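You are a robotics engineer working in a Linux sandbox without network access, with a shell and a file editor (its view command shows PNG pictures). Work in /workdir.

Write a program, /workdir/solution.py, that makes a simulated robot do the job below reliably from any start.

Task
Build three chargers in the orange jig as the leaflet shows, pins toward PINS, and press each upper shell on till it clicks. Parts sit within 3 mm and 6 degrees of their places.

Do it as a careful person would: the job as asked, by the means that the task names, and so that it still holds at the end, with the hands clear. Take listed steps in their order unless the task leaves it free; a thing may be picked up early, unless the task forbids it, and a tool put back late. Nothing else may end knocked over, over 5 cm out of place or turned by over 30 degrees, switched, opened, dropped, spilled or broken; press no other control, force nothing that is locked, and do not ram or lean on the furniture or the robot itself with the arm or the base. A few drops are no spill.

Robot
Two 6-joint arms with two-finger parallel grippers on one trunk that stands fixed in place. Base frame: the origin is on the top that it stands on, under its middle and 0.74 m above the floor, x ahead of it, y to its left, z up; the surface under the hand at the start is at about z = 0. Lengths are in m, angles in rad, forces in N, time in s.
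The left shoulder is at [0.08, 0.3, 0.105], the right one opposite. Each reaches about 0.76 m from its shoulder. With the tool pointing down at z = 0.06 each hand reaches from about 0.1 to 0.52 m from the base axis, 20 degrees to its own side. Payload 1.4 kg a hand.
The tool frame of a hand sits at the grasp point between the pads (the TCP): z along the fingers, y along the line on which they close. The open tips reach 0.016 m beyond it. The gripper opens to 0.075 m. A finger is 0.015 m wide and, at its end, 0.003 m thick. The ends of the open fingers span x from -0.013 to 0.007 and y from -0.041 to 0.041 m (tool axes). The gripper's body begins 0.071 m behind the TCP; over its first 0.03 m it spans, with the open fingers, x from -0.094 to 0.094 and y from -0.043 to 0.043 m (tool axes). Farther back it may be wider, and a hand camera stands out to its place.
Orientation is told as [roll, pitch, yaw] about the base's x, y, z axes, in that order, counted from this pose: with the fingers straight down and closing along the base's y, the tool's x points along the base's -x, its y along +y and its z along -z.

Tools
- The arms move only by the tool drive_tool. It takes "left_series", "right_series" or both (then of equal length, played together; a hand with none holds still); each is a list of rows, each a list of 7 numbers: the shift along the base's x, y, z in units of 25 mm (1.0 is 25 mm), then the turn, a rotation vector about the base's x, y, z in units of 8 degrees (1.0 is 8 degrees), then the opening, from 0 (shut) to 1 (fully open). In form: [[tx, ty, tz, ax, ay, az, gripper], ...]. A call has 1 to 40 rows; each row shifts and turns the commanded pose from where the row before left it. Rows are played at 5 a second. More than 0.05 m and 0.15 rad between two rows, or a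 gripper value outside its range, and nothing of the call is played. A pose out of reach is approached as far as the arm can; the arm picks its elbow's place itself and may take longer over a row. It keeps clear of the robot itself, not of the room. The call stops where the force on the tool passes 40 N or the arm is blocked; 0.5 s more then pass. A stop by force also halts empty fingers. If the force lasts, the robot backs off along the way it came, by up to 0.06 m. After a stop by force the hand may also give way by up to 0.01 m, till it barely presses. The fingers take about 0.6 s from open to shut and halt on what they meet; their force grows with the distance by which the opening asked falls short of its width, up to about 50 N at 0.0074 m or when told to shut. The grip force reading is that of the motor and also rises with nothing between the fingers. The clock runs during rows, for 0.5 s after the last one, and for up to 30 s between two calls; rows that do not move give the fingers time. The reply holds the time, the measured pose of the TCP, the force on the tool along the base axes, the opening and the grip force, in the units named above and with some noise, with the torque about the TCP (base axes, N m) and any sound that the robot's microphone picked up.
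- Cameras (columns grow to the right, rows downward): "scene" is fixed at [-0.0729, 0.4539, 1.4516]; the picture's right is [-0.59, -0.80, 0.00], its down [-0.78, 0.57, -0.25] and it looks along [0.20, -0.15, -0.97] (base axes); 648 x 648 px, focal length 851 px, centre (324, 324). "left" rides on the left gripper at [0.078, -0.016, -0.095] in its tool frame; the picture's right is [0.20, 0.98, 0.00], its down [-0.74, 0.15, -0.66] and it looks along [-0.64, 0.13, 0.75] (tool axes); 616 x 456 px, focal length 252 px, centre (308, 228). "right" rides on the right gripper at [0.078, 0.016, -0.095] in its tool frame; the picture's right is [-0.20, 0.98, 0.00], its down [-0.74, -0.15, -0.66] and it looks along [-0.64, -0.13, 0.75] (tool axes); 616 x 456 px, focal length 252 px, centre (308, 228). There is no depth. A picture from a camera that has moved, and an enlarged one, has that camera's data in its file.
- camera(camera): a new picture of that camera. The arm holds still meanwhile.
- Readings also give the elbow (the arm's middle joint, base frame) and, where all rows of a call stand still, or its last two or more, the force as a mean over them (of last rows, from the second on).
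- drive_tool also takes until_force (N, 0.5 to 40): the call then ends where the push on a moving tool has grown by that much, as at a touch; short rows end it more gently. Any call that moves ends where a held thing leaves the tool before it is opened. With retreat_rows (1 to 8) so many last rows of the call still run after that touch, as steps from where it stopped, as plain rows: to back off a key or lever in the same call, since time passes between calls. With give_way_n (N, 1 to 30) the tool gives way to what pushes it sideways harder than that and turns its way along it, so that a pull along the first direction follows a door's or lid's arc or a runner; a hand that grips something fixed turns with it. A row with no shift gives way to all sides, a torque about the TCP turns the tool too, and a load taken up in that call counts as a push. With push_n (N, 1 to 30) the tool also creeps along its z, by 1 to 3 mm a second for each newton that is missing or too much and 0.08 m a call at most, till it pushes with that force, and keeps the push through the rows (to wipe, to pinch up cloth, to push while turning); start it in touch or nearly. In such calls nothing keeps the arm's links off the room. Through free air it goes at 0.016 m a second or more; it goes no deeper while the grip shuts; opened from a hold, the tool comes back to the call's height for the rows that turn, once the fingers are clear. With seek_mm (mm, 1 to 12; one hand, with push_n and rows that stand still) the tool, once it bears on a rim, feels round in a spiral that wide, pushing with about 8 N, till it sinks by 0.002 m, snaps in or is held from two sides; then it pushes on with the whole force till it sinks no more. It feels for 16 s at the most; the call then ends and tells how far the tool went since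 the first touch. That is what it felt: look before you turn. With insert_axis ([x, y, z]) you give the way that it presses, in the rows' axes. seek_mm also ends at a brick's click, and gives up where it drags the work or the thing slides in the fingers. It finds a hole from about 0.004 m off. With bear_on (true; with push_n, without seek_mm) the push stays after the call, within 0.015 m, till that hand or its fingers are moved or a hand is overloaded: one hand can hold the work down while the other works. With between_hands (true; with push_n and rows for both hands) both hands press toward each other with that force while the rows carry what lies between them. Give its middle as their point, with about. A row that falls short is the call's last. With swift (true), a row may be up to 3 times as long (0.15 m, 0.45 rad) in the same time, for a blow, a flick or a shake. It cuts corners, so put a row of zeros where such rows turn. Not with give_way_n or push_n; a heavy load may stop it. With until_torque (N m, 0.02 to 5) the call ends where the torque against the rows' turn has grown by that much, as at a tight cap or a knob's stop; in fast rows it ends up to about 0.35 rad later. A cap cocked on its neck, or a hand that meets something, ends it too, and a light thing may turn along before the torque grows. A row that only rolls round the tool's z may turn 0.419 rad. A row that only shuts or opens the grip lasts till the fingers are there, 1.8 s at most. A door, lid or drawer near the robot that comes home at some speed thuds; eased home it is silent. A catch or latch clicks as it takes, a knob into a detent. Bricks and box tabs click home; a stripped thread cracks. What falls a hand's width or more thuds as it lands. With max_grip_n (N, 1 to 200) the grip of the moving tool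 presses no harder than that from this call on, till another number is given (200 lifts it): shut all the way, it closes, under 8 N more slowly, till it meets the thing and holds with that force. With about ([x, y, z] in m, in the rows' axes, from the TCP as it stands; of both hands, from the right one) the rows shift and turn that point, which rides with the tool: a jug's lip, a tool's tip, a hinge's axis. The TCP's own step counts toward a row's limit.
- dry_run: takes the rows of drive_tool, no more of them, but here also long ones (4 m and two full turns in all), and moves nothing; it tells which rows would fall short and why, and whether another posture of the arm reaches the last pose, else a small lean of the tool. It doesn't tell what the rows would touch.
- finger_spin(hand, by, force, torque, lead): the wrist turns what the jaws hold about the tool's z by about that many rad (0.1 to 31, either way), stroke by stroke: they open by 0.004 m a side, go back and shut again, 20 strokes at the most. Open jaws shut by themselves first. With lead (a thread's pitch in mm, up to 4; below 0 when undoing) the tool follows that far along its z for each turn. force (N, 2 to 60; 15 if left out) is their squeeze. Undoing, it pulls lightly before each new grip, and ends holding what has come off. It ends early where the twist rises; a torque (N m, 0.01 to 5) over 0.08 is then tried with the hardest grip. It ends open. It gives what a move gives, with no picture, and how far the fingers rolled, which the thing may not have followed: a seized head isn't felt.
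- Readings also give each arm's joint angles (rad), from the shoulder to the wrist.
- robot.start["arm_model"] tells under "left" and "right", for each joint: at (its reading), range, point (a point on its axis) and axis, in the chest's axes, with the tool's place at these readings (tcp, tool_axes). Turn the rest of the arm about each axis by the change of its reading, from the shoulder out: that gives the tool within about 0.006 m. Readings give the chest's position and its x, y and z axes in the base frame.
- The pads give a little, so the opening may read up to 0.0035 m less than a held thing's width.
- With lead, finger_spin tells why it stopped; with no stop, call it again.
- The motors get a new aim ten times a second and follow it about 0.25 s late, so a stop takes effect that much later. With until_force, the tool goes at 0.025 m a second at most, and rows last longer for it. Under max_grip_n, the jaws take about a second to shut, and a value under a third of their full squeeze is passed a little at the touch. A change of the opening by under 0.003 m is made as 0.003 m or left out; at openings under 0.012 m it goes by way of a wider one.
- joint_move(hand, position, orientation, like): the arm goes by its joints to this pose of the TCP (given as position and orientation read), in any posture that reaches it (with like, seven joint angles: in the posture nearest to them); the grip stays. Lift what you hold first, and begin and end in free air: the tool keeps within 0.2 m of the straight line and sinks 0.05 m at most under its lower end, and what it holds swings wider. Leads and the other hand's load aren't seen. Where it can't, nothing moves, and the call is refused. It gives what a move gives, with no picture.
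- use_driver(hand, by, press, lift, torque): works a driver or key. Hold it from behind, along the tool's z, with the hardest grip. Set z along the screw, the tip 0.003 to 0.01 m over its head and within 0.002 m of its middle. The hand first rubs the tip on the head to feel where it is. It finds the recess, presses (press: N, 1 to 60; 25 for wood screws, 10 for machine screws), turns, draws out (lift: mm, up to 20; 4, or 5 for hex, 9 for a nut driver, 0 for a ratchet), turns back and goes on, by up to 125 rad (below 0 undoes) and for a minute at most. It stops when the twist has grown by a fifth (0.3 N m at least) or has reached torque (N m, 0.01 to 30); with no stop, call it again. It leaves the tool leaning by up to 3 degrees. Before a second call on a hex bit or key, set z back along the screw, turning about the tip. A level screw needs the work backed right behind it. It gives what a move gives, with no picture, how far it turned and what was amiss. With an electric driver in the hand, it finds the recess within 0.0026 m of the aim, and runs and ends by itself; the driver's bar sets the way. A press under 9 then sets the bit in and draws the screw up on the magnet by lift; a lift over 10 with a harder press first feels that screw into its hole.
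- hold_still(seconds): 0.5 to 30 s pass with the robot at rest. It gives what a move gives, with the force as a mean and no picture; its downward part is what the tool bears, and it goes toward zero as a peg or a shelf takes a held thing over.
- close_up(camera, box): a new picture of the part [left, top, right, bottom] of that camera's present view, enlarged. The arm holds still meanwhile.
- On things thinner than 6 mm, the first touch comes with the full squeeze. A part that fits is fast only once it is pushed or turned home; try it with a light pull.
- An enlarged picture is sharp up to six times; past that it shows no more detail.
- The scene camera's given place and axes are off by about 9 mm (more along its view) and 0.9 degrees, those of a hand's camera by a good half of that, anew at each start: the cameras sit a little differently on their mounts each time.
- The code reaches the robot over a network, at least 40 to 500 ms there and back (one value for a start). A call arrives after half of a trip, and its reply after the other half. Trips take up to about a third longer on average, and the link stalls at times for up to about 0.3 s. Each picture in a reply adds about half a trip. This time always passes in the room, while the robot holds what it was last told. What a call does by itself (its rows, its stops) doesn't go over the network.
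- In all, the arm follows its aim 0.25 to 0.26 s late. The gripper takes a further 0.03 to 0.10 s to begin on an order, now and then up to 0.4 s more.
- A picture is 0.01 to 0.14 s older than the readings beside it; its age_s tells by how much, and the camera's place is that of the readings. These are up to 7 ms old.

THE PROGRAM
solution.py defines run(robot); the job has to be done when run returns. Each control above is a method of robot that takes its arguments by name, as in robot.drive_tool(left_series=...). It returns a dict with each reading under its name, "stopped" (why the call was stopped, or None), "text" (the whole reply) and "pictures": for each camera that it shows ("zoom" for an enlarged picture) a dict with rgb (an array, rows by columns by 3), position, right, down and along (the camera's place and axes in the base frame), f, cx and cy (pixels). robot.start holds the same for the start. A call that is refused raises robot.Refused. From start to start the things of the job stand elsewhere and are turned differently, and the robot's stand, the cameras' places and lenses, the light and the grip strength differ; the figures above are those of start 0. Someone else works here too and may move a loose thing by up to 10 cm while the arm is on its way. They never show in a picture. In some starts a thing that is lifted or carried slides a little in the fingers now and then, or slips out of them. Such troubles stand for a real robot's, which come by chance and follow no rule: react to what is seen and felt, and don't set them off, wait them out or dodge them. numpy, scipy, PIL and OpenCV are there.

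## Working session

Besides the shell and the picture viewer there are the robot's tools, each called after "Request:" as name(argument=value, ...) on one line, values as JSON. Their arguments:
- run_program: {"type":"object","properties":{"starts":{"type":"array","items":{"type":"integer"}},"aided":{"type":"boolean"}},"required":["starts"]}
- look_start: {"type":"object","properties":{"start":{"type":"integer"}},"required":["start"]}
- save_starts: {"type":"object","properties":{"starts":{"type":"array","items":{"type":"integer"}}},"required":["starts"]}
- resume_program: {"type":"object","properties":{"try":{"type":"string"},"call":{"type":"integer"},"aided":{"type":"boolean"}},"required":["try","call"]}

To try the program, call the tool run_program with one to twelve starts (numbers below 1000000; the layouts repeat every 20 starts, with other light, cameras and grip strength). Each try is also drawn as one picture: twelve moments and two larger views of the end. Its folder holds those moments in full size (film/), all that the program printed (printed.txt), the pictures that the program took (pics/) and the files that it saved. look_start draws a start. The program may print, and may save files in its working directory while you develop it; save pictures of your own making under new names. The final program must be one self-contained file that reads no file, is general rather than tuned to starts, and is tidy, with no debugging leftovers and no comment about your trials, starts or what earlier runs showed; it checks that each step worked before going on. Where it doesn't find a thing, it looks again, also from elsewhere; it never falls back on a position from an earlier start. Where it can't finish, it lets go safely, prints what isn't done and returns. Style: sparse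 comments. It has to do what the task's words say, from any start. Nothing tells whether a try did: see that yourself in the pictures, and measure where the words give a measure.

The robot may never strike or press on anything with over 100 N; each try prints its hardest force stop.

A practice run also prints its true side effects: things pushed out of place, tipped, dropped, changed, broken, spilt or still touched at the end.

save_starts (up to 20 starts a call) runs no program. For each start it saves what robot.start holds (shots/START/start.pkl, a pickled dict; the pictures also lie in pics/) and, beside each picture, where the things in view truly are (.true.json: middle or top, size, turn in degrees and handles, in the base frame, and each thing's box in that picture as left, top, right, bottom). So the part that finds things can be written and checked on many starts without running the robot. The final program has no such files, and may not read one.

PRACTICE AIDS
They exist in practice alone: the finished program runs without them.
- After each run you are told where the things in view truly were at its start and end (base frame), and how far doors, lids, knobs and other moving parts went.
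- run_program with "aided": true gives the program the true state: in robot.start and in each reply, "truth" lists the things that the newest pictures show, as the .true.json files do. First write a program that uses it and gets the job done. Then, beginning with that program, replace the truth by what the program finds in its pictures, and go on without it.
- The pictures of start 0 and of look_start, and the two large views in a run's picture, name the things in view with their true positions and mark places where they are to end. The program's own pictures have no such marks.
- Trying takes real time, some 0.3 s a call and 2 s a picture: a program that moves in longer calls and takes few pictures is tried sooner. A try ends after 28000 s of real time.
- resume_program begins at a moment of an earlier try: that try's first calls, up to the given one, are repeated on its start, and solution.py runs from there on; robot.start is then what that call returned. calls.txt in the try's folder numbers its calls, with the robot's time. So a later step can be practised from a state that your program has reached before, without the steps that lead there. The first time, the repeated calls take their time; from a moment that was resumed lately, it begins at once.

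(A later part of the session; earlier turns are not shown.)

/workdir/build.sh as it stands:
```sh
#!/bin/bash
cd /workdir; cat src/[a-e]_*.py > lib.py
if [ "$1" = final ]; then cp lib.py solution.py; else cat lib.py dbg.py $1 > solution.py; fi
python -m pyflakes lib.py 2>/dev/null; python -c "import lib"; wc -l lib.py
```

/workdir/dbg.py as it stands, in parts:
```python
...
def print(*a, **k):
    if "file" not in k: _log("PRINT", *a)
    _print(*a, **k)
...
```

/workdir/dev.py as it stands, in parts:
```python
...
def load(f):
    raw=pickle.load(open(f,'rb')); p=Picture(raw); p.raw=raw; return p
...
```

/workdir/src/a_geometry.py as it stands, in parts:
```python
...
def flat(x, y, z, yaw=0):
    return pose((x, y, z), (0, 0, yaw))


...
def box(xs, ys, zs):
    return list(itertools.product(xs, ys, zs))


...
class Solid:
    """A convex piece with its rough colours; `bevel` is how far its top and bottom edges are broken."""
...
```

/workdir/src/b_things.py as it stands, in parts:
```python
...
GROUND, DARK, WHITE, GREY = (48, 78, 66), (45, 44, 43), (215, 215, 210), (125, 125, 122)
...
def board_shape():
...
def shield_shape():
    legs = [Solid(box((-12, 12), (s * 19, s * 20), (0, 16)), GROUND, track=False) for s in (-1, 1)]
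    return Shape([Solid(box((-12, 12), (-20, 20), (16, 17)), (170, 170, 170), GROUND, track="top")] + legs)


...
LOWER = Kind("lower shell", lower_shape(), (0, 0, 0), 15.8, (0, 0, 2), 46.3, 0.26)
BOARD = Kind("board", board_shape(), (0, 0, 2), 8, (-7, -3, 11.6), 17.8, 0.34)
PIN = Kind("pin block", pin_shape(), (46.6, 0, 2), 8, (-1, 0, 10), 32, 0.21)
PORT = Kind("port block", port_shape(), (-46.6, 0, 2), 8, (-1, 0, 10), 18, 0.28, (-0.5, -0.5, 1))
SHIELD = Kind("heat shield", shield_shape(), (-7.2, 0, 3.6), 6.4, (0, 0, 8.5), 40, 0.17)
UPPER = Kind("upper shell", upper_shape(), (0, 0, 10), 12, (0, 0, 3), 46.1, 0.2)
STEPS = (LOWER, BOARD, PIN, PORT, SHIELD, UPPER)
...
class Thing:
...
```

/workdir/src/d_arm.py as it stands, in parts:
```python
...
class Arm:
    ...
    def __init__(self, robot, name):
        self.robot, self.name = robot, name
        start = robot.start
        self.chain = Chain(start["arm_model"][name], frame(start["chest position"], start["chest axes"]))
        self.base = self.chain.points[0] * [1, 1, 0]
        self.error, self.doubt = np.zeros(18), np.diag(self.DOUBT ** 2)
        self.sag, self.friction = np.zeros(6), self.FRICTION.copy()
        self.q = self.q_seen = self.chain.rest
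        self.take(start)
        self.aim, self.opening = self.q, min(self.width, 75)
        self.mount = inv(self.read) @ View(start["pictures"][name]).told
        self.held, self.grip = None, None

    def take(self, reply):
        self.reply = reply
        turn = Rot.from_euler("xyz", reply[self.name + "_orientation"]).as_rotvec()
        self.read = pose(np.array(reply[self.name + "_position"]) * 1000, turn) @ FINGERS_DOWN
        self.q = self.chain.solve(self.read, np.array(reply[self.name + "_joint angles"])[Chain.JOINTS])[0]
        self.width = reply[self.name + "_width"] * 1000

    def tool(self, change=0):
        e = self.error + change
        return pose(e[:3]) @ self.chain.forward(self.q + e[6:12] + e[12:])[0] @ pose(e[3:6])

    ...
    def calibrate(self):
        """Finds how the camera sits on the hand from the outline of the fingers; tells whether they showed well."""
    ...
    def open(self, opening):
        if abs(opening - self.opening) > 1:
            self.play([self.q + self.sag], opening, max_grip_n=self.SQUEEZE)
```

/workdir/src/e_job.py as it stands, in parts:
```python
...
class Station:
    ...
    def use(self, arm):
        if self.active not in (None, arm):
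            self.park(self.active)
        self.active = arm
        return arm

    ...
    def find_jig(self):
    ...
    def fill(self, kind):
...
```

View /workdir/tmp/ov.png

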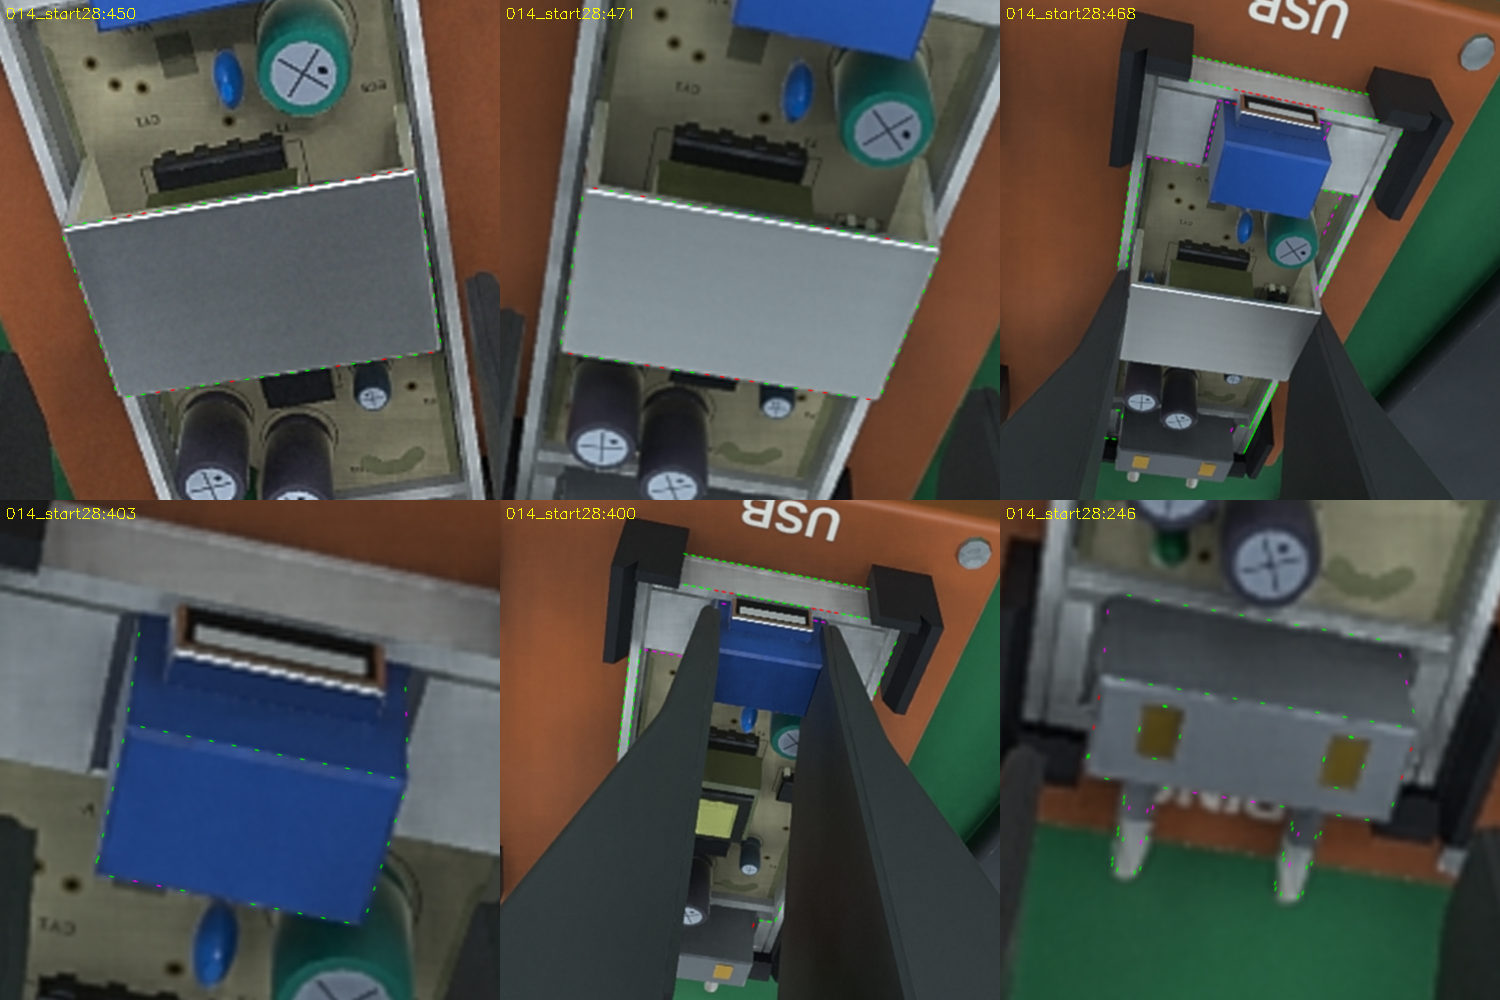

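```bash
cd /workdir && python - <<'E'
p='src/b_things.py'; s=open(p).read()
s=s.replace('board_shape(), (0, 0, 2), 8,','board_shape(), (0, 0, 3.5), 6.5,').replace('(-7.2, 0, 3.6), 6.4, (0, 0, 8.5)','(-7.2, 0, 5), 5, (0, 0, 7.5)')
s=s.replace('''Solid(box((-12, 12), (-20, 20), (16, 17)), (170, 170, 170), GROUND, track="top")''','''Solid(box((-12, 12), (-20, 20), (16.3, 17)), (160, 160, 160))''').replace("(s * 19, s * 20), (0, 16)), GROUND","(s * 19.3, s * 20), (0, 16.3)), GROUND")
open(p,'w').write(s)
p='src/d_arm.py'; s=open(p).read()
s=s.replace('''        self.q = self.q_seen = self.chain.rest
''','''        self.q = self.q_seen = self.chain.rest
        self.held, self.grip = None, None
''').replace('''.told
        self.held, self.grip = None, None
''','''.told
''').replace('''        self.width = reply[self.name + "_width"] * 1000
''','''        self.width = reply[self.name + "_width"] * 1000
        if self.held:
            self.held.at = self.tool() @ self.grip
''')
open(p,'w').write(s)
E
cat > x2.py <<'E'
def _build(self):
    for arm in self.arms: self.calibrate(arm)
    self.find_jig()
    self.bays[2] = {k: Thing(k.shape, flat(0, 0, -500), k) for k in STEPS}
    self.fill(LOWER); self.fill(UPPER); self.use(None)
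Station.build = _build
E
./build.sh x2.py
```

```text
1133 lib.py
```

Request:
run_program(starts=[29,47])

```text
start 29: the program ran to its end; ended at 466 s after 261 calls; force stops 0; side effects: case tray left is still touched; picture: runs/015_start29/film.png
truly, at the start (base frame, m): lower shell middle [0.247, 0.296, 0.009], turned -102.0 degrees; charger board middle [0.362, 0.271, 0.013], turned -102.0 degrees; pin block middle [0.327, -0.168, 0.014], turned -73.0 degrees; port block middle [0.432, 0.257, 0.014], turned -102.0 degrees; heat shield middle [0.39, -0.149, 0.013], turned -73.0 degrees; lower shell middle [0.263, 0.37, 0.009], turned -102.0 degrees; charger board middle [0.378, 0.346, 0.013], turned -102.0 degrees; pin block middle [0.35, -0.241, 0.014], turned -73.0 degrees; port block middle [0.447, 0.331, 0.014], turned -102.0 degrees; heat shield middle [0.412, -0.221, 0.013], turned -73.0 degrees; lower shell middle [0.278, 0.444, 0.009], turned -102.0 degrees; charger board middle [0.394, 0.42, 0.013], turned -102.0 degrees; pin block middle [0.372, -0.313, 0.014], turned -73.0 degrees; port block middle [0.463, 0.406, 0.014], turned -102.0 degrees; heat shield middle [0.435, -0.294, 0.013], turned -73.0 degrees; upper shell middle [0.228, -0.199, 0.013], turned -73.0 degrees
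truly, at the end (base frame, m): lower shell middle [0.305, 0.05, 0.017], turned -90.0 degrees; charger board middle [0.362, 0.271, 0.013], turned -102.0 degrees; pin block middle [0.327, -0.168, 0.014], turned -73.0 degrees; heat shield middle [0.39, -0.149, 0.013], turned -73.0 degrees; lower shell middle [0.263, 0.37, 0.009], turned -102.0 degrees; charger board middle [0.378, 0.346, 0.013], turned -102.0 degrees; pin block middle [0.35, -0.241, 0.014], turned -73.0 degrees; heat shield middle [0.412, -0.221, 0.013], turned -73.0 degrees; lower shell middle [0.305, 0.128, 0.017], turned -90.0 degrees; charger board middle [0.394, 0.42, 0.013], turned -102.0 degrees; pin block middle [0.372, -0.313, 0.014], turned -73.0 degrees; port block middle [0.463, 0.406, 0.014], turned -102.0 degrees; heat shield middle [0.435, -0.294, 0.013], turned -73.0 degrees; upper shell middle [0.228, -0.199, 0.013], turned -73.0 degrees; upper shell middle [0.25, -0.271, 0.013], turned -73.0 degrees; upper shell middle [0.305, 0.05, 0.031], turned -90.0 degrees
the left arm was stopped (stopped in row 5 (left hand): the held thing left the tool; the commanded pose is now the measured one); trying again
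the upper shell isn't where it was; trying again
the upper shell isn't where it was; trying again
the upper shell isn't where it was; trying again
the upper shell isn't where it was; trying again
the upper shell isn't where it was; trying again
the upper shell isn't where it was; trying again
the upper shell isn't where it was; trying again
the upper shell isn't where it was; trying again
the fingers didn't get down beside the upper shell; trying again
the fingers didn't get down beside the upper shell; trying again
Not done: not every upper shell is in its place
real 633 s, cpu 57 s

start 47: the program ran to its end; ended at 456 s after 236 calls; force stops 0; side effects: none; picture: runs/015_start47/film.png
truly, at the start (base frame, m): lower shell middle [0.26, 0.256, 0.009], turned -72.0 degrees; charger board middle [0.372, 0.292, 0.013], turned -72.0 degrees; pin block middle [0.39, -0.158, 0.014], turned -100.0 degrees; port block middle [0.439, 0.314, 0.014], turned -72.0 degrees; heat shield middle [0.455, -0.169, 0.013], turned -100.0 degrees; lower shell middle [0.237, 0.328, 0.009], turned -72.0 degrees; charger board middle [0.349, 0.365, 0.013], turned -72.0 degrees; pin block middle [0.377, -0.233, 0.014], turned -100.0 degrees; port block middle [0.416, 0.386, 0.014], turned -72.0 degrees; heat shield middle [0.442, -0.244, 0.013], turned -100.0 degrees; charger board middle [0.325, 0.437, 0.013], turned -72.0 degrees; pin block middle [0.365, -0.308, 0.014], turned -100.0 degrees; port block middle [0.392, 0.459, 0.014], turned -72.0 degrees; heat shield middle [0.429, -0.319, 0.013], turned -100.0 degrees; upper shell middle [0.287, -0.141, 0.013], turned -100.0 degrees; upper shell middle [0.274, -0.216, 0.013], turned -100.0 degrees
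truly, at the end (base frame, m): lower shell middle [0.305, 0.05, 0.017], turned -90.0 degrees; charger board middle [0.372, 0.292, 0.013], turned -72.0 degrees; pin block middle [0.39, -0.158, 0.014], turned -100.0 degrees; port block middle [0.439, 0.314, 0.014], turned -72.0 degrees; heat shield middle [0.454, -0.169, 0.013], turned -100.0 degrees; lower shell middle [0.305, 0.128, 0.017], turned -90.0 degrees; charger board middle [0.349, 0.365, 0.013], turned -72.0 degrees; pin block middle [0.377, -0.233, 0.014], turned -100.0 degrees; port block middle [0.416, 0.386, 0.014], turned -72.0 degrees; heat shield middle [0.442, -0.244, 0.013], turned -100.0 degrees; lower shell middle [0.213, 0.4, 0.009], turned -72.0 degrees; charger board middle [0.325, 0.437, 0.013], turned -72.0 degrees; pin block middle [0.364, -0.308, 0.014], turned -100.0 degrees; port block middle [0.392, 0.459, 0.014], turned -72.0 degrees; heat shield middle [0.429, -0.319, 0.013], turned -100.0 degrees; upper shell middle [0.287, -0.14, 0.013], turned -100.0 degrees
the fingers didn't get down beside the upper shell; trying again
the fingers didn't get down beside the upper shell; trying again
the upper shell isn't where it was; trying again
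real 615 s, cpu 37 s
```

```bash
cd /workdir && grep -n -m1 -A40 "INSERT right" runs/015_start47/log.txt >/dev/null; grep -n "PUSH\|UP \|TEXT\|SEATED\|PRESS\|PRINT" runs/015_start47/log.txt | cut -c1-200; echo; grep -n -m1 -B22 "didn't get down" runs/015_start47/log.txt | cut -c1-200
```

```text
131:  46    126   SEATED True 0.5 0.2 0.2 -1 -0 -1
138:  49    130   SEATED True 0.4 0.3 0.1 -4 -3 -2
168:  65    171   SEATED True 0.2 -0.2 0.3 -2 -4 1
175:  68    176   SEATED True 0.2 -0.2 0.2 -4 -3 -0
282: 110    276   SEATED True -0.1 0.1 0.7 7 1 -1
289: 113    281   SEATED True 0.0 0.1 0.8 7 -1 0
290: 113    281 PRESS right 1
293: 116    290 PUSH 6 [1.34 0.98 0.78] [3.7, 4.9, 7.7]
294: 117    295 PUSH 12 [ 0.35  1.41 -0.37] [1.9, 2.4, 12.5]
295: 118    299 PUSH 18 [-0.46  1.94 -1.24] [3.1, 1.1, 16.3]
296: 119    303   TEXT ['heard: snap'] None
297: 119    303 PUSH 24 [-0.58  2.15 -3.41] [2.0, -1.6, 22.8]
298: 120    308 PUSH 30 [-1.21  1.66 -5.07] [0.3, -4.2, 28.2]
299: 121    311 UP [-0.19  1.82 -0.84]
305: 124    318   SEATED True 0.2 -0.4 -0.3 10 -1 1
338: 144    368 PRINT the fingers didn't get down beside the upper shell; trying again
392: 168    423 PRINT the fingers didn't get down beside the upper shell; trying again
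456: 203    531 PRINT the upper shell isn't where it was; trying again
494: 221    573   SEATED True 0.1 -0.4 0.8 -0 -2 -0
496: 222    576   TEXT ['heard: snap'] None
502: 224    579   SEATED True 0.0 -0.4 1.0 -3 1 0
503: 224    579 PRESS left 0
506: 227    588 PUSH 6 [ 0.61 -0.35  0.85] [4.5, -2.6, 7.0]
507: 228    592 PUSH 12 [ 0.3  -0.44  0.34] [3.5, -2.0, 12.2]
508: 229    596 PUSH 18 [-0.61 -0.61 -0.19] [2.2, 0.2, 17.8]
509: 230    600 PUSH 24 [-0.73 -0.9  -1.03] [1.4, 0.1, 24.3]
510: 231    604 PUSH 30 [-2.51 -0.03 -4.44] [1.0, 1.2, 29.1]
511: 232    606 UP [-1.86 -0.39 12.48]
517: 235    610   SEATED True -0.4 -0.4 1.0 0 -0 -1

316- 134    348     fit #134 upper shell 0.87/173 at [ 251.85 -215.42    2.91] d -2.1 -0.6 -1.1 -3 -16 -3136
317- 134    348       unlike #134 upper shell 0.14 yaw -0.20
318- 134    348       unlike #134 upper shell 0.17 yaw 2.94
319- 134    348       unlike #134 upper shell 0.14 yaw -0.20
320- 135    350    r move4 111111 at [ 253.  -216.9   34.9] miss -0.7 1.6 17.2 38 -10 5 | dq [-14. -41. -30.  51. -33. -18.] sag [-12. -12. -12.  12. -12. -12.] F [1.4, 1.8, -0.1] w 60.3
321- 136    351     best #136 upper shell 0.95/179 at [ 252.45 -216.32    4.34] d 0.3 -1.0 0.3 -6 1 -5
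322- 136    351     fit #136 upper shell 0.87/171 at [ 252.46 -216.38    4.3 ] d 0.4 -1.1 0.3 2 16 3136
323- 136    351       unlike #136 upper shell 0.15 yaw -0.20
324- 136    351       unlike #136 upper shell 0.18 yaw 2.94
325- 136    351       unlike #136 upper shell 0.15 yaw -0.20
326- 137    353    r move4 111111 at [ 253.3 -217.4   36.2] miss -1.1 0.9 15.9 32 1 3 | dq [-15. -31. -34.  56. -32. -17.] sag [-12. -12. -12.  12. -12. -12.] F [-0.5, 1.7, -1.3] w 60.3
327- 138    354     best #138 upper shell 0.96/180 at [ 252.32 -216.42    3.98] d 0.1 -0.0 -0.0 -6 1 -1
328- 138    354     fit #138 upper shell 0.87/171 at [ 252.32 -216.47    3.94] d 0.1 -0.1 -0.1 2 17 3140
329- 138    354       unlike #138 upper shell 0.14 yaw -0.20
330- 138    354       unlike #138 upper shell 0.18 yaw 2.94
331- 138    354       unlike #138 upper shell 0.14 yaw -0.20
332- 139    356    r move3 111111 at [ 252.4 -218.7   36.8] miss -0.1 2.2 15.3 32 -5 3 | dq [-10. -30. -32.  49. -29. -12.] sag [-12. -12. -12.  12. -12. -12.] F [-1.0, 1.2, -2.6] w 60.3
333- 140    359    r move4 111111 at [ 256.3 -219.5   19.9] miss -4.0 3.1 3.2 23 2 -1 | dq [  1. -20.   9.   7. -22.   2.] sag [-12. -12.  -9.  12. -12. -11.] F [2.4, -1.1, 14.4] w 63.0
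334- 141    362    r move0 010110 at [ 256.2 -219.1   20.4] miss -3.6 2.7 2.7 24 11 0 | dq [ -3. -10.   2.  12. -26.  -3.] sag [-12. -12.  -9.  12. -12. -11.] F [2.2, -4.2, 9.3] w 63.0
335- 142    364    r move0 010110 at [ 256.2 -219.1   20.4] miss -3.6 2.8 2.7 20 12 0 | dq [  0.  -8.   0.  14. -23.   0.] sag [-12. -12.  -9.  12. -12. -11.] F [2.6, -2.8, 9.2] w 63.0
336- 143    365    r move0 010110 at [ 256.1 -219.    20.4] miss -3.5 2.7 2.7 20 12 0 | dq [ -0.  -8.  -0.  14. -23.  -0.] sag [-12. -12.  -9.  12. -12. -11.] F [-0.3, -4.8, 7.9] w 63.0
337- 144    368    r move0 010110 at [ 256.1 -218.7   20.2] miss -3.5 2.5 2.9 19 11 0 | dq [ -1.  -9.  -0.  14. -22.  -1.] sag [-12. -12.  -9.  12. -12. -11.] F [-0.3, -4.6, 8.3] w 63.0
338: 144    368 PRINT the fingers didn't get down beside the upper shell; trying again
```

```bash
cd /workdir && grep -n "PUSH\|UP \|TEXT\|SEATED\|PRESS\|PICK\|SET_DOWN\|INSERT" runs/015_start29/log.txt | cut -c1-160 | head -40; grep -n -m1 -B8 "left the tool" runs/015_start29/log.txt | cut -c1-200
```

```text
98:  31     86 PICK left lower shell[261.1 304.2   4. ] 
111:  39     99 INSERT left 1
112:  40    102   TEXT ['stopped in row 5 (left hand): the held thing left the tool; the commanded pose is now the measured one'] stopped in row 5 (left hand): 
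146:  47    119 PICK left lower shell[259.45 304.41   4.  ] 
157:  53    130 INSERT left 1
171:  60    151   SEATED True 0.5 -0.4 0.0 -4 -4 -3
178:  63    156   SEATED True 0.4 -0.3 -0.1 -5 -5 -3
180:  63    156 PICK left lower shell[287.07 454.49   4.  ] 
192:  69    170 INSERT left 0
206:  76    194   SEATED True 0.6 -0.4 0.1 1 -2 -2
213:  79    200   SEATED True 0.5 -0.4 -0.0 -6 -6 -4
378: 116    304 PICK left upper shell[266.05 383.33   4.  ] 
388: 120    317 PICK right upper shell[ 292.02 -336.87    4.  ] 
407: 130    337 INSERT right 1
432: 146    376   SEATED True -0.0 0.3 0.8 7 0 -1
439: 149    380   SEATED True -0.0 0.2 0.8 6 -1 -1
440: 149    380 PRESS right 1
443: 152    388 PUSH 6 [-0.26  1.46  1.22] [5.8, 5.6, 7.8]
444: 153    392 PUSH 12 [-0.56  1.67  0.1 ] [2.8, 1.1, 11.5]
445: 154    397 PUSH 18 [-0.77  1.38 -1.27] [2.5, 1.9, 17.1]
446: 155    401   TEXT ['heard: snap'] None
447: 155    401 PUSH 24 [-0.7   1.19 -3.16] [1.7, -1.5, 22.9]
448: 156    406 PUSH 30 [-1.63  0.41 -5.51] [1.2, -4.6, 27.2]
449: 157    408 UP [-0.3   1.37 -0.67]
455: 160    415   SEATED True -0.3 -0.4 -0.3 7 -0 1
460: 164    431 PICK left upper shell[269.07 378.67   4.  ] 
482: 172    451 PICK left upper shell[265.44 383.05   4.  ] 
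503: 181    473 PICK left upper shell[265.68 382.8    4.  ] 
524: 190    493 PICK left upper shell[265.41 382.83   4.  ] 
551: 200    513 PICK left upper shell[266.41 382.72   4.  ] 
577: 210    528 PICK left upper shell[267.   382.72   4.  ] 
598: 219    545 PICK left upper shell[265.36 383.44   4.  ] 
619: 228    565 PICK left upper shell[265.19 382.85   4.  ] 
646: 238    585 PICK left upper shell[267.08 382.94   4.  ] 
673: 252    613 PICK left upper shell[264.49 383.91   4.  ] 
104-  34     90       unlike #34 lower shell 0.18 yaw 2.97
105-  34     90       unlike #34 lower shell 0.14 yaw -0.18
106-  35     93    l move7 111111 at [260.  302.4  21.1] miss 0.6 0.5 0.9 1 -6 -3 | dq [-1. -6.  0. -1.  1. -4.] sag [ 0. -2. -3. -1.  1. -2.] F [0.8, -0.2, 1.0] w 61.9
107-  36     93    l move0 110001 at [260.9 303.5  22.7] miss -0.4 -0.6 -0.7 0 4 4 | dq [ 2.  4.  0. -0. -0.  6.] sag [ 1. -1. -3. -1.  1. -0.] F [2.1, 0.5, 0.3] w 61.9
108-  37     95    l move0 110001 at [261.6 302.7  22.2] miss -1.1 0.2 -0.2 2 7 4 | dq [-0.  3. -1.  4.  1.  4.] sag [ 1.  0. -3. -1.  1.  1.] F [0.4, 0.8, 0.9] w 61.9
109-  38     98    l open 0 -> 45.6 17.0
110-  39     99     fit #39 lower shell 0.84/332 at [260.78 302.79   3.85] d 0.3 -0.0 -0.1 1 4 5
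111-  39     99 INSERT left 1
112:  40    102   TEXT ['stopped in row 5 (left hand): the held thing left the tool; the commanded pose is now the measured one'] stopped in row 5 (left hand): the held thing left the tool; the comman
```

```bash
cd /workdir && sed -n 474,503p runs/015_start47/log.txt | grep -v "jig" | cut -c1-210; grep -n "snap" -B2 runs/015_start47/calls.txt | head; python - <<'E'
import pickle
r=pickle.load(open('runs/015_start47/rec.pkl','rb'))
for n in (220,222): print(r['calls'][n-1][2]['text'][:600]); print(r['calls'][n-1][1])
E
```

```text
 210    545       unlike #210 upper shell 0.16 yaw 3.10
 210    545       unlike #210 upper shell 0.13 yaw -0.04
 211    548    l move7 111111 at [123.  169.1  18.2] miss -0.2 0.6 0.8 -1 -1 4 | dq [-2. -6.  1.  4.  0.  3.] sag [ 2. -4. -5.  9. -0.  7.] F [0.7, -0.8, 2.1] w 61.8
 212    549    l move0 110100 at [123.  170.   18.7] miss -0.1 -0.3 0.3 -1 -2 -3 | dq [ 3. -2.  0. -0.  1. -0.] sag [ 3. -4. -5.  9. -0.  7.] F [0.2, -0.7, 0.4] w 61.8
 213    552    l open 0 -> 45.6 19.5
 214    553     fit #214 upper shell 0.95/207 at [122.33 169.65   0.44] d -0.5 -0.2 0.3 -4 3 2
 214    553 INSERT left 0
 215    560    l move18 111111 at [291.9 129.5  65.2] miss -0.6 0.5 1.1 0 3 -4 | dq [-1. -1. -2.  6. -1. -4.] sag [ 3. -5. -6. 11. -1.  6.] F [1.0, -0.4, 0.8] w 45.6
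 216    562     fit #216 upper shell 0.92/179 at [291.04 128.11  47.58] d -0.0 -0.1 0.1 -1 2 0
 216    562   bay 0 upper shell off 0.4 -1.8 25.5 -3 -3 2 grip -0.5 0.1 0.7 -4 0 2
 217    565    l move3 111111 at [291.1 129.6  55.8] miss 0.2 0.4 -0.5 -1 -2 -4 | dq [-1. -1.  3. -4.  0. -4.] sag [ 2. -5. -5.  9. -1.  5.] F [-0.1, -1.8, 0.7] w 45.6
 218    566     fit #218 upper shell 0.92/182 at [290.43 129.55  37.51] d -0.0 -0.1 0.1 -2 2 0
 218    566   bay 0 upper shell off -0.3 -0.4 15.4 2 2 4 grip -0.5 0.1 0.7 -4 0 2
 219    567    l move0 010101 at [292.4 128.   52. ] miss -1.0 1.7 -1.7 6 11 -1 | dq [-3.  7. -0.  6. -0. -4.] sag [ 2. -5. -5.  9. -1.  5.] F [-0.2, -0.1, 0.5] w 45.6
 220    572    l move7 111111 at [291.5 129.3  40.8] miss -0.2 0.7 -3.5 1 2 0 | dq [ -2.   4.   9. -11.  -0.  -1.] sag [ 2. -5. -5.  9. -1.  5.] F [2.8, -1.3, 5.9] w 45.6
 221    573     fit #221 upper shell 0.98/169 at [290.82 129.54  22.83] d -0.0 -0.0 0.0 -1 1 0
 221    573   bay 0 upper shell off 0.1 -0.4 0.8 -0 -2 -0 grip -0.5 0.1 0.7 -4 0 2
 221    573   SEATED True 0.1 -0.4 0.8 -0 -2 -0
 221    573 RELEASE left
 222    576   TEXT ['heard: snap'] None
 222    576    l open 53.1 -> 52.8 0.2
 223    578    l move6 111111 at [290.8 129.5  64.7] miss -0.0 -0.1 0.9 -3 -7 -3 | dq [ 1. -7.  4. -5.  1. -2.] sag [ 2. -5. -5.  9. -1.  5.] F [3.1, -2.0, -0.9] w 52.8
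 224    579   bay 0 upper shell off 0.1 -0.4 0.8 -0 -2 -0
 224    579     fit #224 upper shell 1.00/196 at [290.73 129.56  23.04] d -0.1 -0.0 0.2 -2 3 1
 224    579   SEATED True 0.0 -0.4 1.0 -3 1 0
 224    579 PRESS left 0
time_s: 421.7
left_position: [0.3047, 0.1267, 0.0406]
left_orientation: [-0.01, 0.01, 0.003]
left_force: [2.8, -1.3, 5.9]
left_torque: [0.05, 0.01, 0.06]
left_width: 0.0456
left_gripper_force: 19.5
left_joint angles: [0.534, 0.297, 0.0, 1.826, 1.023, 1.557, 0.538]
left_elbow: [0.144, 0.2508, 0.3581]
right_position: [0.2019, -0.4374, 0.1149]
right_orientation: [0.016, -0.021, -0.803]
right_force: [2.4, -0.9, 0.1]
right_torque: [-0.04, 0.0, -0.06]
right_width: 0.0528
right_gripper_force: 0.0
right_joint angles: [-0.785, -0.134, 0.0, 1.988, 1.267, 1.557, 0.017]
right_elbow: [0.0489, -0.2892, 0.36
{'left_series': [[0.0038303335940850047, -0.04771259562389673, 0.09749237750510702, -0.044700568702578276, -0.07627168380142423, 0.03614106303911607, 0.0], [-0.003998638556527112, 0.007473181091854713, -0.05730811730787053, -0.0013521593765348505, -0.0011418619955247682, 0.0009460585179523386, 0.0], [-0.006377515572630728, 0.011813200014007635, -0.09033171297462786, -0.0021339765376549628, -0.0018043651940497238, 0.0014917164581830695, 0.0], [-0.0075084355728063205, 0.01456090549650412, -0.113985406064686, -0.0027726983985845504, -0.002383869337543176, 0.0018857761426683028, 0.0], [-0.007820327784934307, 0.014714252205811818, -0.11381431444316263, -0.0027121812425040083, -0.0023071504916719527, 0.001880047570455334, 0.0], [-0.006520544103998418, 0.011846508372598237, -0.09025046951706373, -0.0020963129383184177, -0.0017583195303375167, 0.0014883653248189393, 0.0], [-0.0037676329522446394, 0.007303449154126156, -0.05746002822526407, -0.0013881693593602038, -0.0011910262454012566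, 0.0009496084384646469, 0.0], [-0.03187413560649475, 0.0545352293292774, -0.1505697275457294, 0.0057201722618303264, 0.05090642563508405, 0.0006960832928389603, 0.0], [0.0, 0.0, 0.0, 0.0, 0.0, 0.0, 0.0]]}
time_s: 423.2
left_position: [0.3042, 0.1264, 0.0411]
left_orientation: [-0.01, 0.01, 0.002]
left_force: [0.8, -0.6, -0.5]
left_torque: [0.01, 0.01, 0.01]
left_width: 0.0528
left_gripper_force: 0.2
left_joint angles: [0.534, 0.295, 0.0, 1.824, 1.026, 1.557, 0.538]
left_elbow: [0.143, 0.251, 0.3579]
right_position: [0.2019, -0.4374, 0.1149]
right_orientation: [0.016, -0.021, -0.803]
right_force: [0.6, 0.3, 0.4]
right_torque: [-0.07, 0.0, 0.0]
right_width: 0.0528
right_gripper_force: 0.2
right_joint angles: [-0.785, -0.134, 0.0, 1.988, 1.267, 1.557, 0.017]
right_elbow: [0.0489, -0.2892, 0.367]
l
{'left_series': [[0.038069156136780295, -0.07682653825805914, 0.25855636669018056, -0.01394884748759758, -0.06832524230234456, -0.0024445769767787685, 0.0], [0.0, 0.0, 0.0, 0.0, 0.0, 0.0, 0.7080000000000001]], 'max_grip_n': 20}
```

```bash
cd /workdir && python ov.py 015_start47 221 235 113 124 -r
```

```text
(no output)
```

View /workdir/tmp/ov.png

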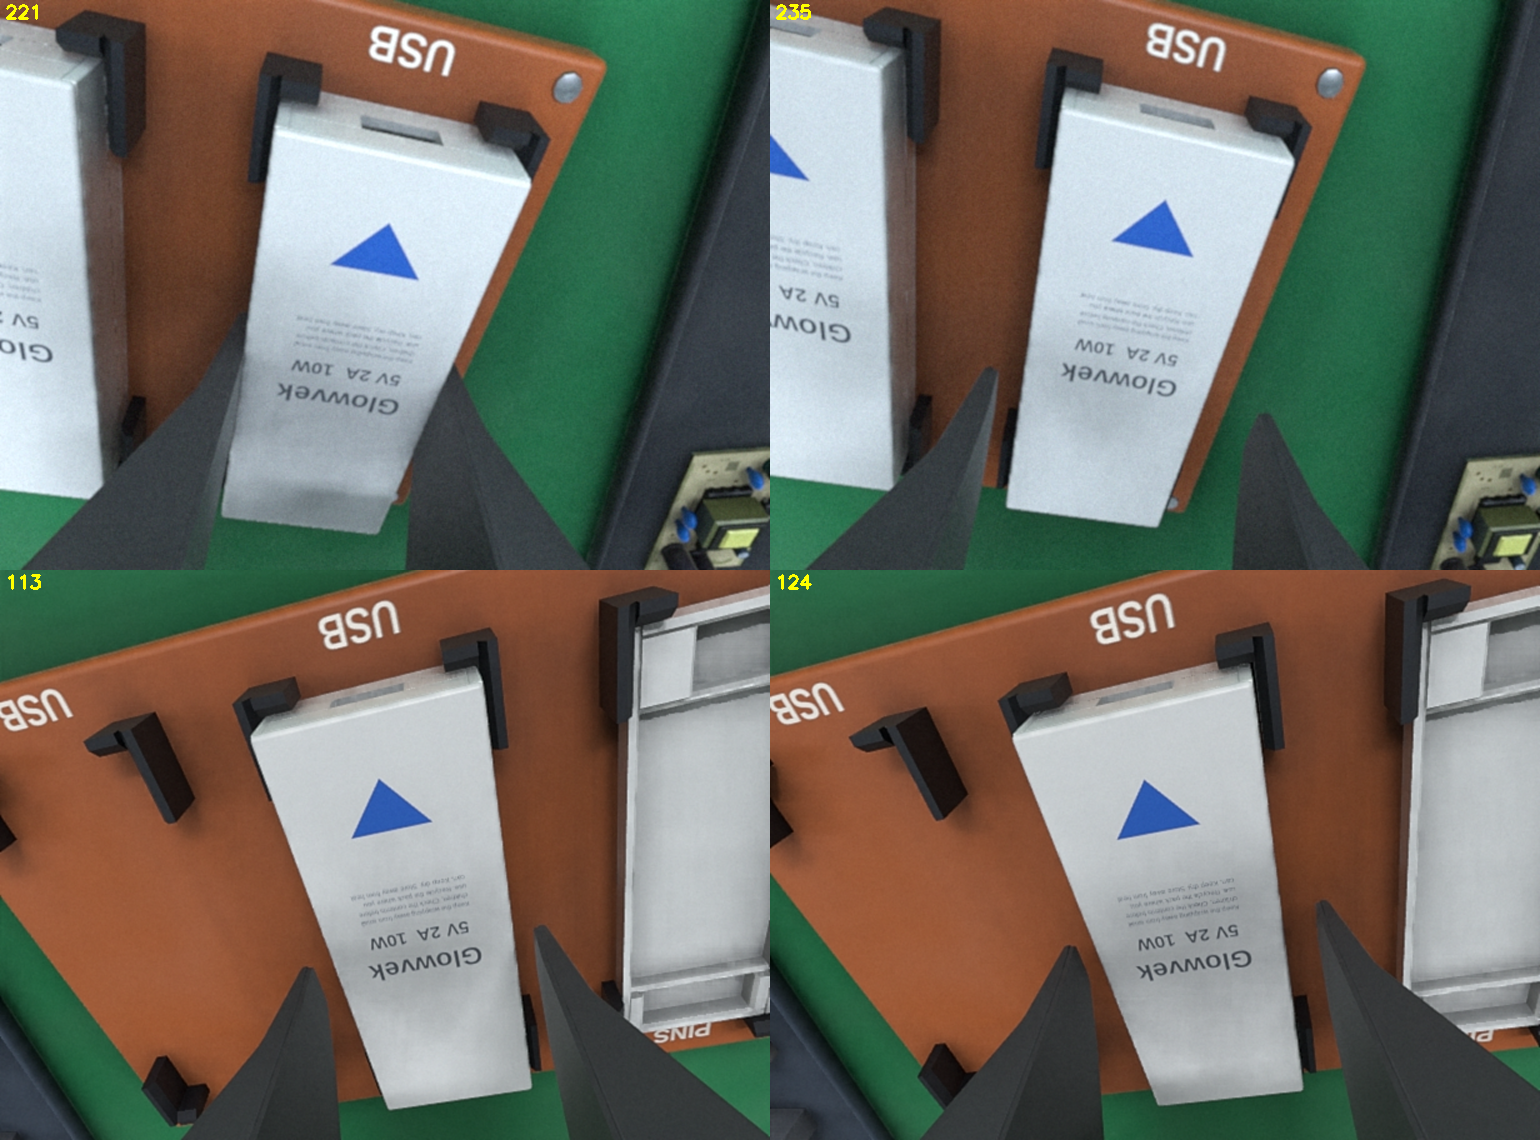

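```bash
cd /workdir && ls runs/015_start47/film | tail -5; cat runs/015_start47/printed.txt | tail -5; python - <<'E'
from PIL import Image
im=Image.open('runs/015_start47/film.png'); print(im.size); im.crop((0,600,1280,1000)).resize((1920,600),Image.LANCZOS).save('tmp/a.png')
E
```

```text
07_187s.png
08_246s.png
09_307s.png
10_366s.png
11_456s.png
the fingers didn't get down beside the upper shell; trying again
the fingers didn't get down beside the upper shell; trying again
the upper shell isn't where it was; trying again
real 615 s, cpu 37 s
(1280, 1000)
```

View /workdir/tmp/a.png

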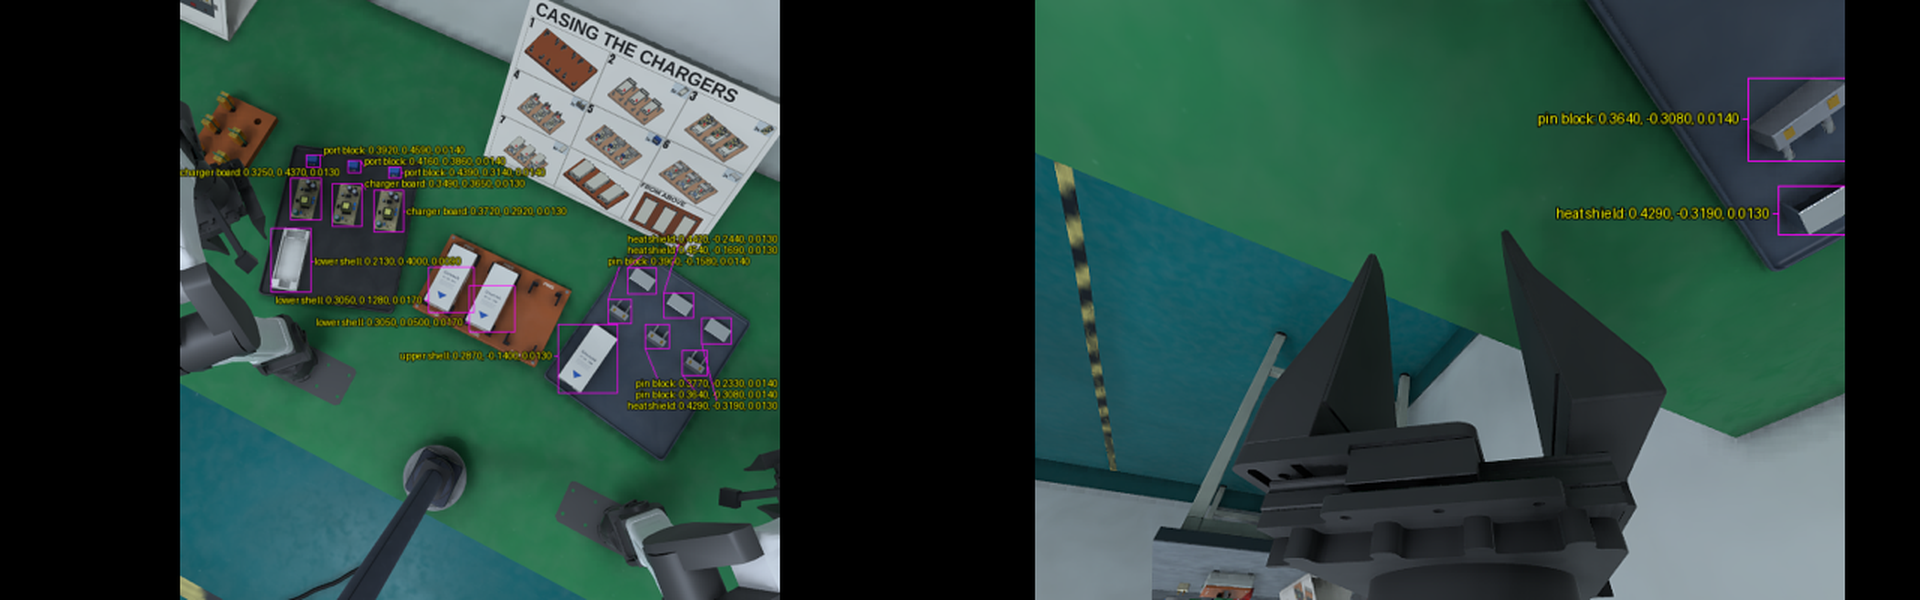

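```bash
cd /workdir && cat > solution.py <<'E'
def show(rep):
    print(rep["time_s"], rep["left_position"], rep["left_force"], [l for l in rep["text"].split("\n") if "heard" in l],
          [(t["name"], t["centre"], t["foot_top_z"], t["tilt"]) for t in rep.get("truth", []) if "upper" in t["name"]])
def run(robot):
    show(robot.start)
    d = lambda *rows, **k: robot.drive_tool(left_series=[list(r) for r in rows], **k)
    show(robot.camera(camera="left"))
    for dx in (-1.4, 2.8):
        show(d([0, 0, 0.6, 0, 0, 0, 0], [dx / 2, 0, 0, 0, 0, 0, 0], [dx / 2, 0, 0, 0, 0, 0, 0], [0] * 7, [0] * 7, [0] * 7, [0, 0, -0.6, 0, 0, 0, 0]))
        for f in (10, 30): show(d(*[[0] * 7] * 14, push_n=f))
        show(d(*[[0, 0, 0.5, 0, 0, 0, 0]] * 6))
        show(robot.camera(camera="left"))
E
```

```text
(no output)
```

Request:
resume_program(try="015_start47", call=235, aided=true)

```text
start 47: the program crashed; ended at 450 s after 1 calls; force stops 0; side effects: none; picture: runs/016_start47/film.png
truly, at the start (base frame, m): lower shell middle [0.26, 0.256, 0.009], turned -72.0 degrees; charger board middle [0.372, 0.292, 0.013], turned -72.0 degrees; pin block middle [0.39, -0.158, 0.014], turned -100.0 degrees; port block middle [0.439, 0.314, 0.014], turned -72.0 degrees; heat shield middle [0.455, -0.169, 0.013], turned -100.0 degrees; lower shell middle [0.237, 0.328, 0.009], turned -72.0 degrees; charger board middle [0.349, 0.365, 0.013], turned -72.0 degrees; pin block middle [0.377, -0.233, 0.014], turned -100.0 degrees; port block middle [0.416, 0.386, 0.014], turned -72.0 degrees; heat shield middle [0.442, -0.244, 0.013], turned -100.0 degrees; charger board middle [0.325, 0.437, 0.013], turned -72.0 degrees; pin block middle [0.365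, -0.308, 0.014], turned -100.0 degrees; port block middle [0.392, 0.459, 0.014], turned -72.0 degrees; heat shield middle [0.429, -0.319, 0.013], turned -100.0 degrees; upper shell middle [0.287, -0.141, 0.013], turned -100.0 degrees; upper shell middle [0.274, -0.216, 0.013], turned -100.0 degrees
truly, at the end (base frame, m): lower shell middle [0.305, 0.05, 0.017], turned -90.0 degrees; charger board middle [0.372, 0.292, 0.013], turned -72.0 degrees; pin block middle [0.39, -0.158, 0.014], turned -100.0 degrees; port block middle [0.439, 0.314, 0.014], turned -72.0 degrees; heat shield middle [0.454, -0.169, 0.013], turned -100.0 degrees; lower shell middle [0.305, 0.128, 0.017], turned -90.0 degrees; charger board middle [0.349, 0.365, 0.013], turned -72.0 degrees; pin block middle [0.377, -0.233, 0.014], turned -100.0 degrees; port block middle [0.416, 0.386, 0.014], turned -72.0 degrees; heat shield middle [0.442, -0.244, 0.013], turned -100.0 degrees; lower shell middle [0.213, 0.4, 0.009], turned -72.0 degrees; charger board middle [0.325, 0.437, 0.013], turned -72.0 degrees; pin block middle [0.364, -0.308, 0.014], turned -100.0 degrees; port block middle [0.392, 0.459, 0.014], turned -72.0 degrees; heat shield middle [0.429, -0.319, 0.013], turned -100.0 degrees; upper shell middle [0.287, -0.14, 0.013], turned -100.0 degrees
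449.8 [0.3053, 0.1277, 0.0689] [-2.4, 1.6, -0.3] [] [('upper shell', [0.287, -0.14, 0.013], [0.004, 0.021], 0), ('upper shell', [0.305, 0.128, 0.032], [0.023, 0.04], 0)]
Traceback (most recent call last):
  File "solution.py", line 7, in run
    show(robot.camera(camera="left"))
    ~~~~^^^^^^^^^^^^^^^^^^^^^^^^^^^^^
  File "solution.py", line 2, in show
    print(rep["time_s"], rep["left_position"], rep["left_force"], [l for l in rep["text"].split("\n") if "heard" in l],
          ~~~^^^^^^^^^^
KeyError: 'time_s'
```

```bash
cd /workdir && sed -i 's/rep\["time_s"\], rep\["left_position"\], rep\["left_force"\]/rep.get("left_position"), rep.get("left_force")/' solution.py && sed -i 's/if "upper" in t\["name"\]/if "upper" in t["name"] and t["centre"][1] > 0/' solution.py
```

```text
(no output)
```

Request:
resume_program(try="015_start47", call=235, aided=true)

```text
start 47: the program ran to its end; ended at 473 s after 11 calls; force stops 0; side effects: none; picture: runs/017_start47/film.png
truly, at the start (base frame, m): lower shell middle [0.26, 0.256, 0.009], turned -72.0 degrees; charger board middle [0.372, 0.292, 0.013], turned -72.0 degrees; pin block middle [0.39, -0.158, 0.014], turned -100.0 degrees; port block middle [0.439, 0.314, 0.014], turned -72.0 degrees; heat shield middle [0.455, -0.169, 0.013], turned -100.0 degrees; lower shell middle [0.237, 0.328, 0.009], turned -72.0 degrees; charger board middle [0.349, 0.365, 0.013], turned -72.0 degrees; pin block middle [0.377, -0.233, 0.014], turned -100.0 degrees; port block middle [0.416, 0.386, 0.014], turned -72.0 degrees; heat shield middle [0.442, -0.244, 0.013], turned -100.0 degrees; charger board middle [0.325, 0.437, 0.013], turned -72.0 degrees; pin block middle [0.365, -0.308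, 0.014], turned -100.0 degrees; port block middle [0.392, 0.459, 0.014], turned -72.0 degrees; heat shield middle [0.429, -0.319, 0.013], turned -100.0 degrees; upper shell middle [0.287, -0.141, 0.013], turned -100.0 degrees; upper shell middle [0.274, -0.216, 0.013], turned -100.0 degrees
truly, at the end (base frame, m): lower shell middle [0.305, 0.05, 0.017], turned -90.0 degrees; charger board middle [0.372, 0.292, 0.013], turned -72.0 degrees; pin block middle [0.39, -0.158, 0.014], turned -100.0 degrees; port block middle [0.439, 0.314, 0.014], turned -72.0 degrees; heat shield middle [0.454, -0.169, 0.013], turned -100.0 degrees; lower shell middle [0.305, 0.128, 0.017], turned -90.0 degrees; charger board middle [0.349, 0.365, 0.013], turned -72.0 degrees; pin block middle [0.377, -0.233, 0.014], turned -100.0 degrees; port block middle [0.416, 0.386, 0.014], turned -72.0 degrees; heat shield middle [0.442, -0.244, 0.013], turned -100.0 degrees; charger board middle [0.325, 0.437, 0.013], turned -72.0 degrees; pin block middle [0.364, -0.308, 0.014], turned -100.0 degrees; port block middle [0.392, 0.459, 0.014], turned -72.0 degrees; heat shield middle [0.429, -0.319, 0.013], turned -100.0 degrees; upper shell middle [0.287, -0.14, 0.013], turned -100.0 degrees; upper shell middle [0.305, 0.128, 0.032], turned -90.0 degrees
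[0.3056, 0.1278, 0.069] [-2.7, 2.1, -1.3] [] []
None None [] []
[0.2722, 0.1277, 0.0705] [-2.3, 1.7, 0.1] [] []
[0.2724, 0.1247, 0.056] [4.0, -1.8, 11.7] [] []
[0.2701, 0.125, 0.0506] [0.6, 1.5, 29.4] [] []
[0.2689, 0.1286, 0.0803] [2.0, 0.1, -0.8] [] []
None None [] []
[0.3399, 0.1262, 0.087] [0.5, 0.8, 2.4] [] []
[0.3403, 0.1264, 0.0555] [1.8, -2.0, 10.3] [] []
[0.3377, 0.126, 0.0517] [1.9, 0.4, 29.3] [] []
[0.3381, 0.1289, 0.0749] [-3.6, 2.3, -1.9] [] []
None None [] []
```

```bash
cd /workdir && cat > solution.py <<'E'
def show(rep):
    print(rep.get("left_position"), rep.get("left_force"), rep.get("left_width"), [l for l in rep["text"].split("\n") if "heard" in l],
          [(t["name"], t["centre"], t["tilt"]) for t in rep.get("truth", []) if "shell" in t["name"] and 0.1 < t["centre"][1] < 0.2])
def run(robot):
    d = lambda *rows, **k: robot.drive_tool(left_series=[list(r) for r in rows], **k)
    show(d(*[[0, 0, -0.28, 0, 0, 0, 0.8]] * 4))
    show(d([0] * 7, max_grip_n=20))
    show(d(*[[0, 0, 0.3, 0, 0, 0, 0]] * 5))
    show(robot.camera(camera="left")); show(robot.camera(camera="scene"))
E
```

```text
(no output)
```

Request:
resume_program(try="015_start47", call=235, aided=true)

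```text
start 47: the program ran to its end; ended at 456 s after 5 calls; force stops 0; side effects: case upper is still touched; picture: runs/018_start47/film.png
truly, at the start (base frame, m): lower shell middle [0.26, 0.256, 0.009], turned -72.0 degrees; charger board middle [0.372, 0.292, 0.013], turned -72.0 degrees; pin block middle [0.39, -0.158, 0.014], turned -100.0 degrees; port block middle [0.439, 0.314, 0.014], turned -72.0 degrees; heat shield middle [0.455, -0.169, 0.013], turned -100.0 degrees; lower shell middle [0.237, 0.328, 0.009], turned -72.0 degrees; charger board middle [0.349, 0.365, 0.013], turned -72.0 degrees; pin block middle [0.377, -0.233, 0.014], turned -100.0 degrees; port block middle [0.416, 0.386, 0.014], turned -72.0 degrees; heat shield middle [0.442, -0.244, 0.013], turned -100.0 degrees; charger board middle [0.325, 0.437, 0.013], turned -72.0 degrees; pin block middle [0.365, -0.308, 0.014], turned -100.0 degrees; port block middle [0.392, 0.459, 0.014], turned -72.0 degrees; heat shield middle [0.429, -0.319, 0.013], turned -100.0 degrees; upper shell middle [0.287, -0.141, 0.013], turned -100.0 degrees; upper shell middle [0.274, -0.216, 0.013], turned -100.0 degrees
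truly, at the end (base frame, m): lower shell middle [0.305, 0.05, 0.017], turned -90.0 degrees; charger board middle [0.372, 0.292, 0.013], turned -72.0 degrees; pin block middle [0.39, -0.158, 0.014], turned -100.0 degrees; port block middle [0.439, 0.314, 0.014], turned -72.0 degrees; heat shield middle [0.454, -0.169, 0.013], turned -100.0 degrees; lower shell middle [0.302, 0.13, 0.044], turned -90.0 degrees; charger board middle [0.349, 0.365, 0.013], turned -72.0 degrees; pin block middle [0.377, -0.233, 0.014], turned -100.0 degrees; port block middle [0.416, 0.386, 0.014], turned -72.0 degrees; heat shield middle [0.442, -0.244, 0.013], turned -100.0 degrees; lower shell middle [0.213, 0.4, 0.009], turned -72.0 degrees; charger board middle [0.325, 0.437, 0.013], turned -72.0 degrees; pin block middle [0.364, -0.308, 0.014], turned -100.0 degrees; port block middle [0.392, 0.459, 0.014], turned -72.0 degrees; heat shield middle [0.429, -0.319, 0.013], turned -100.0 degrees; upper shell middle [0.287, -0.14, 0.013], turned -100.0 degrees
[0.3068, 0.1269, 0.0446] [-0.6, -0.4, 1.2] 0.06 [] [('lower shell', [0.305, 0.128, 0.017], 0)]
[0.3076, 0.1269, 0.0438] [1.7, -1.0, 1.7] 0.0456 [] [('lower shell', [0.305, 0.128, 0.017], 0)]
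[0.305, 0.1288, 0.0718] [0.4, -0.3, -2.6] 0.0456 [] [('lower shell', [0.302, 0.13, 0.044], 1)]
None None None [] [('lower shell', [0.302, 0.13, 0.044], 1)]
None None None [] [('lower shell', [0.302, 0.13, 0.044], 1)]
```

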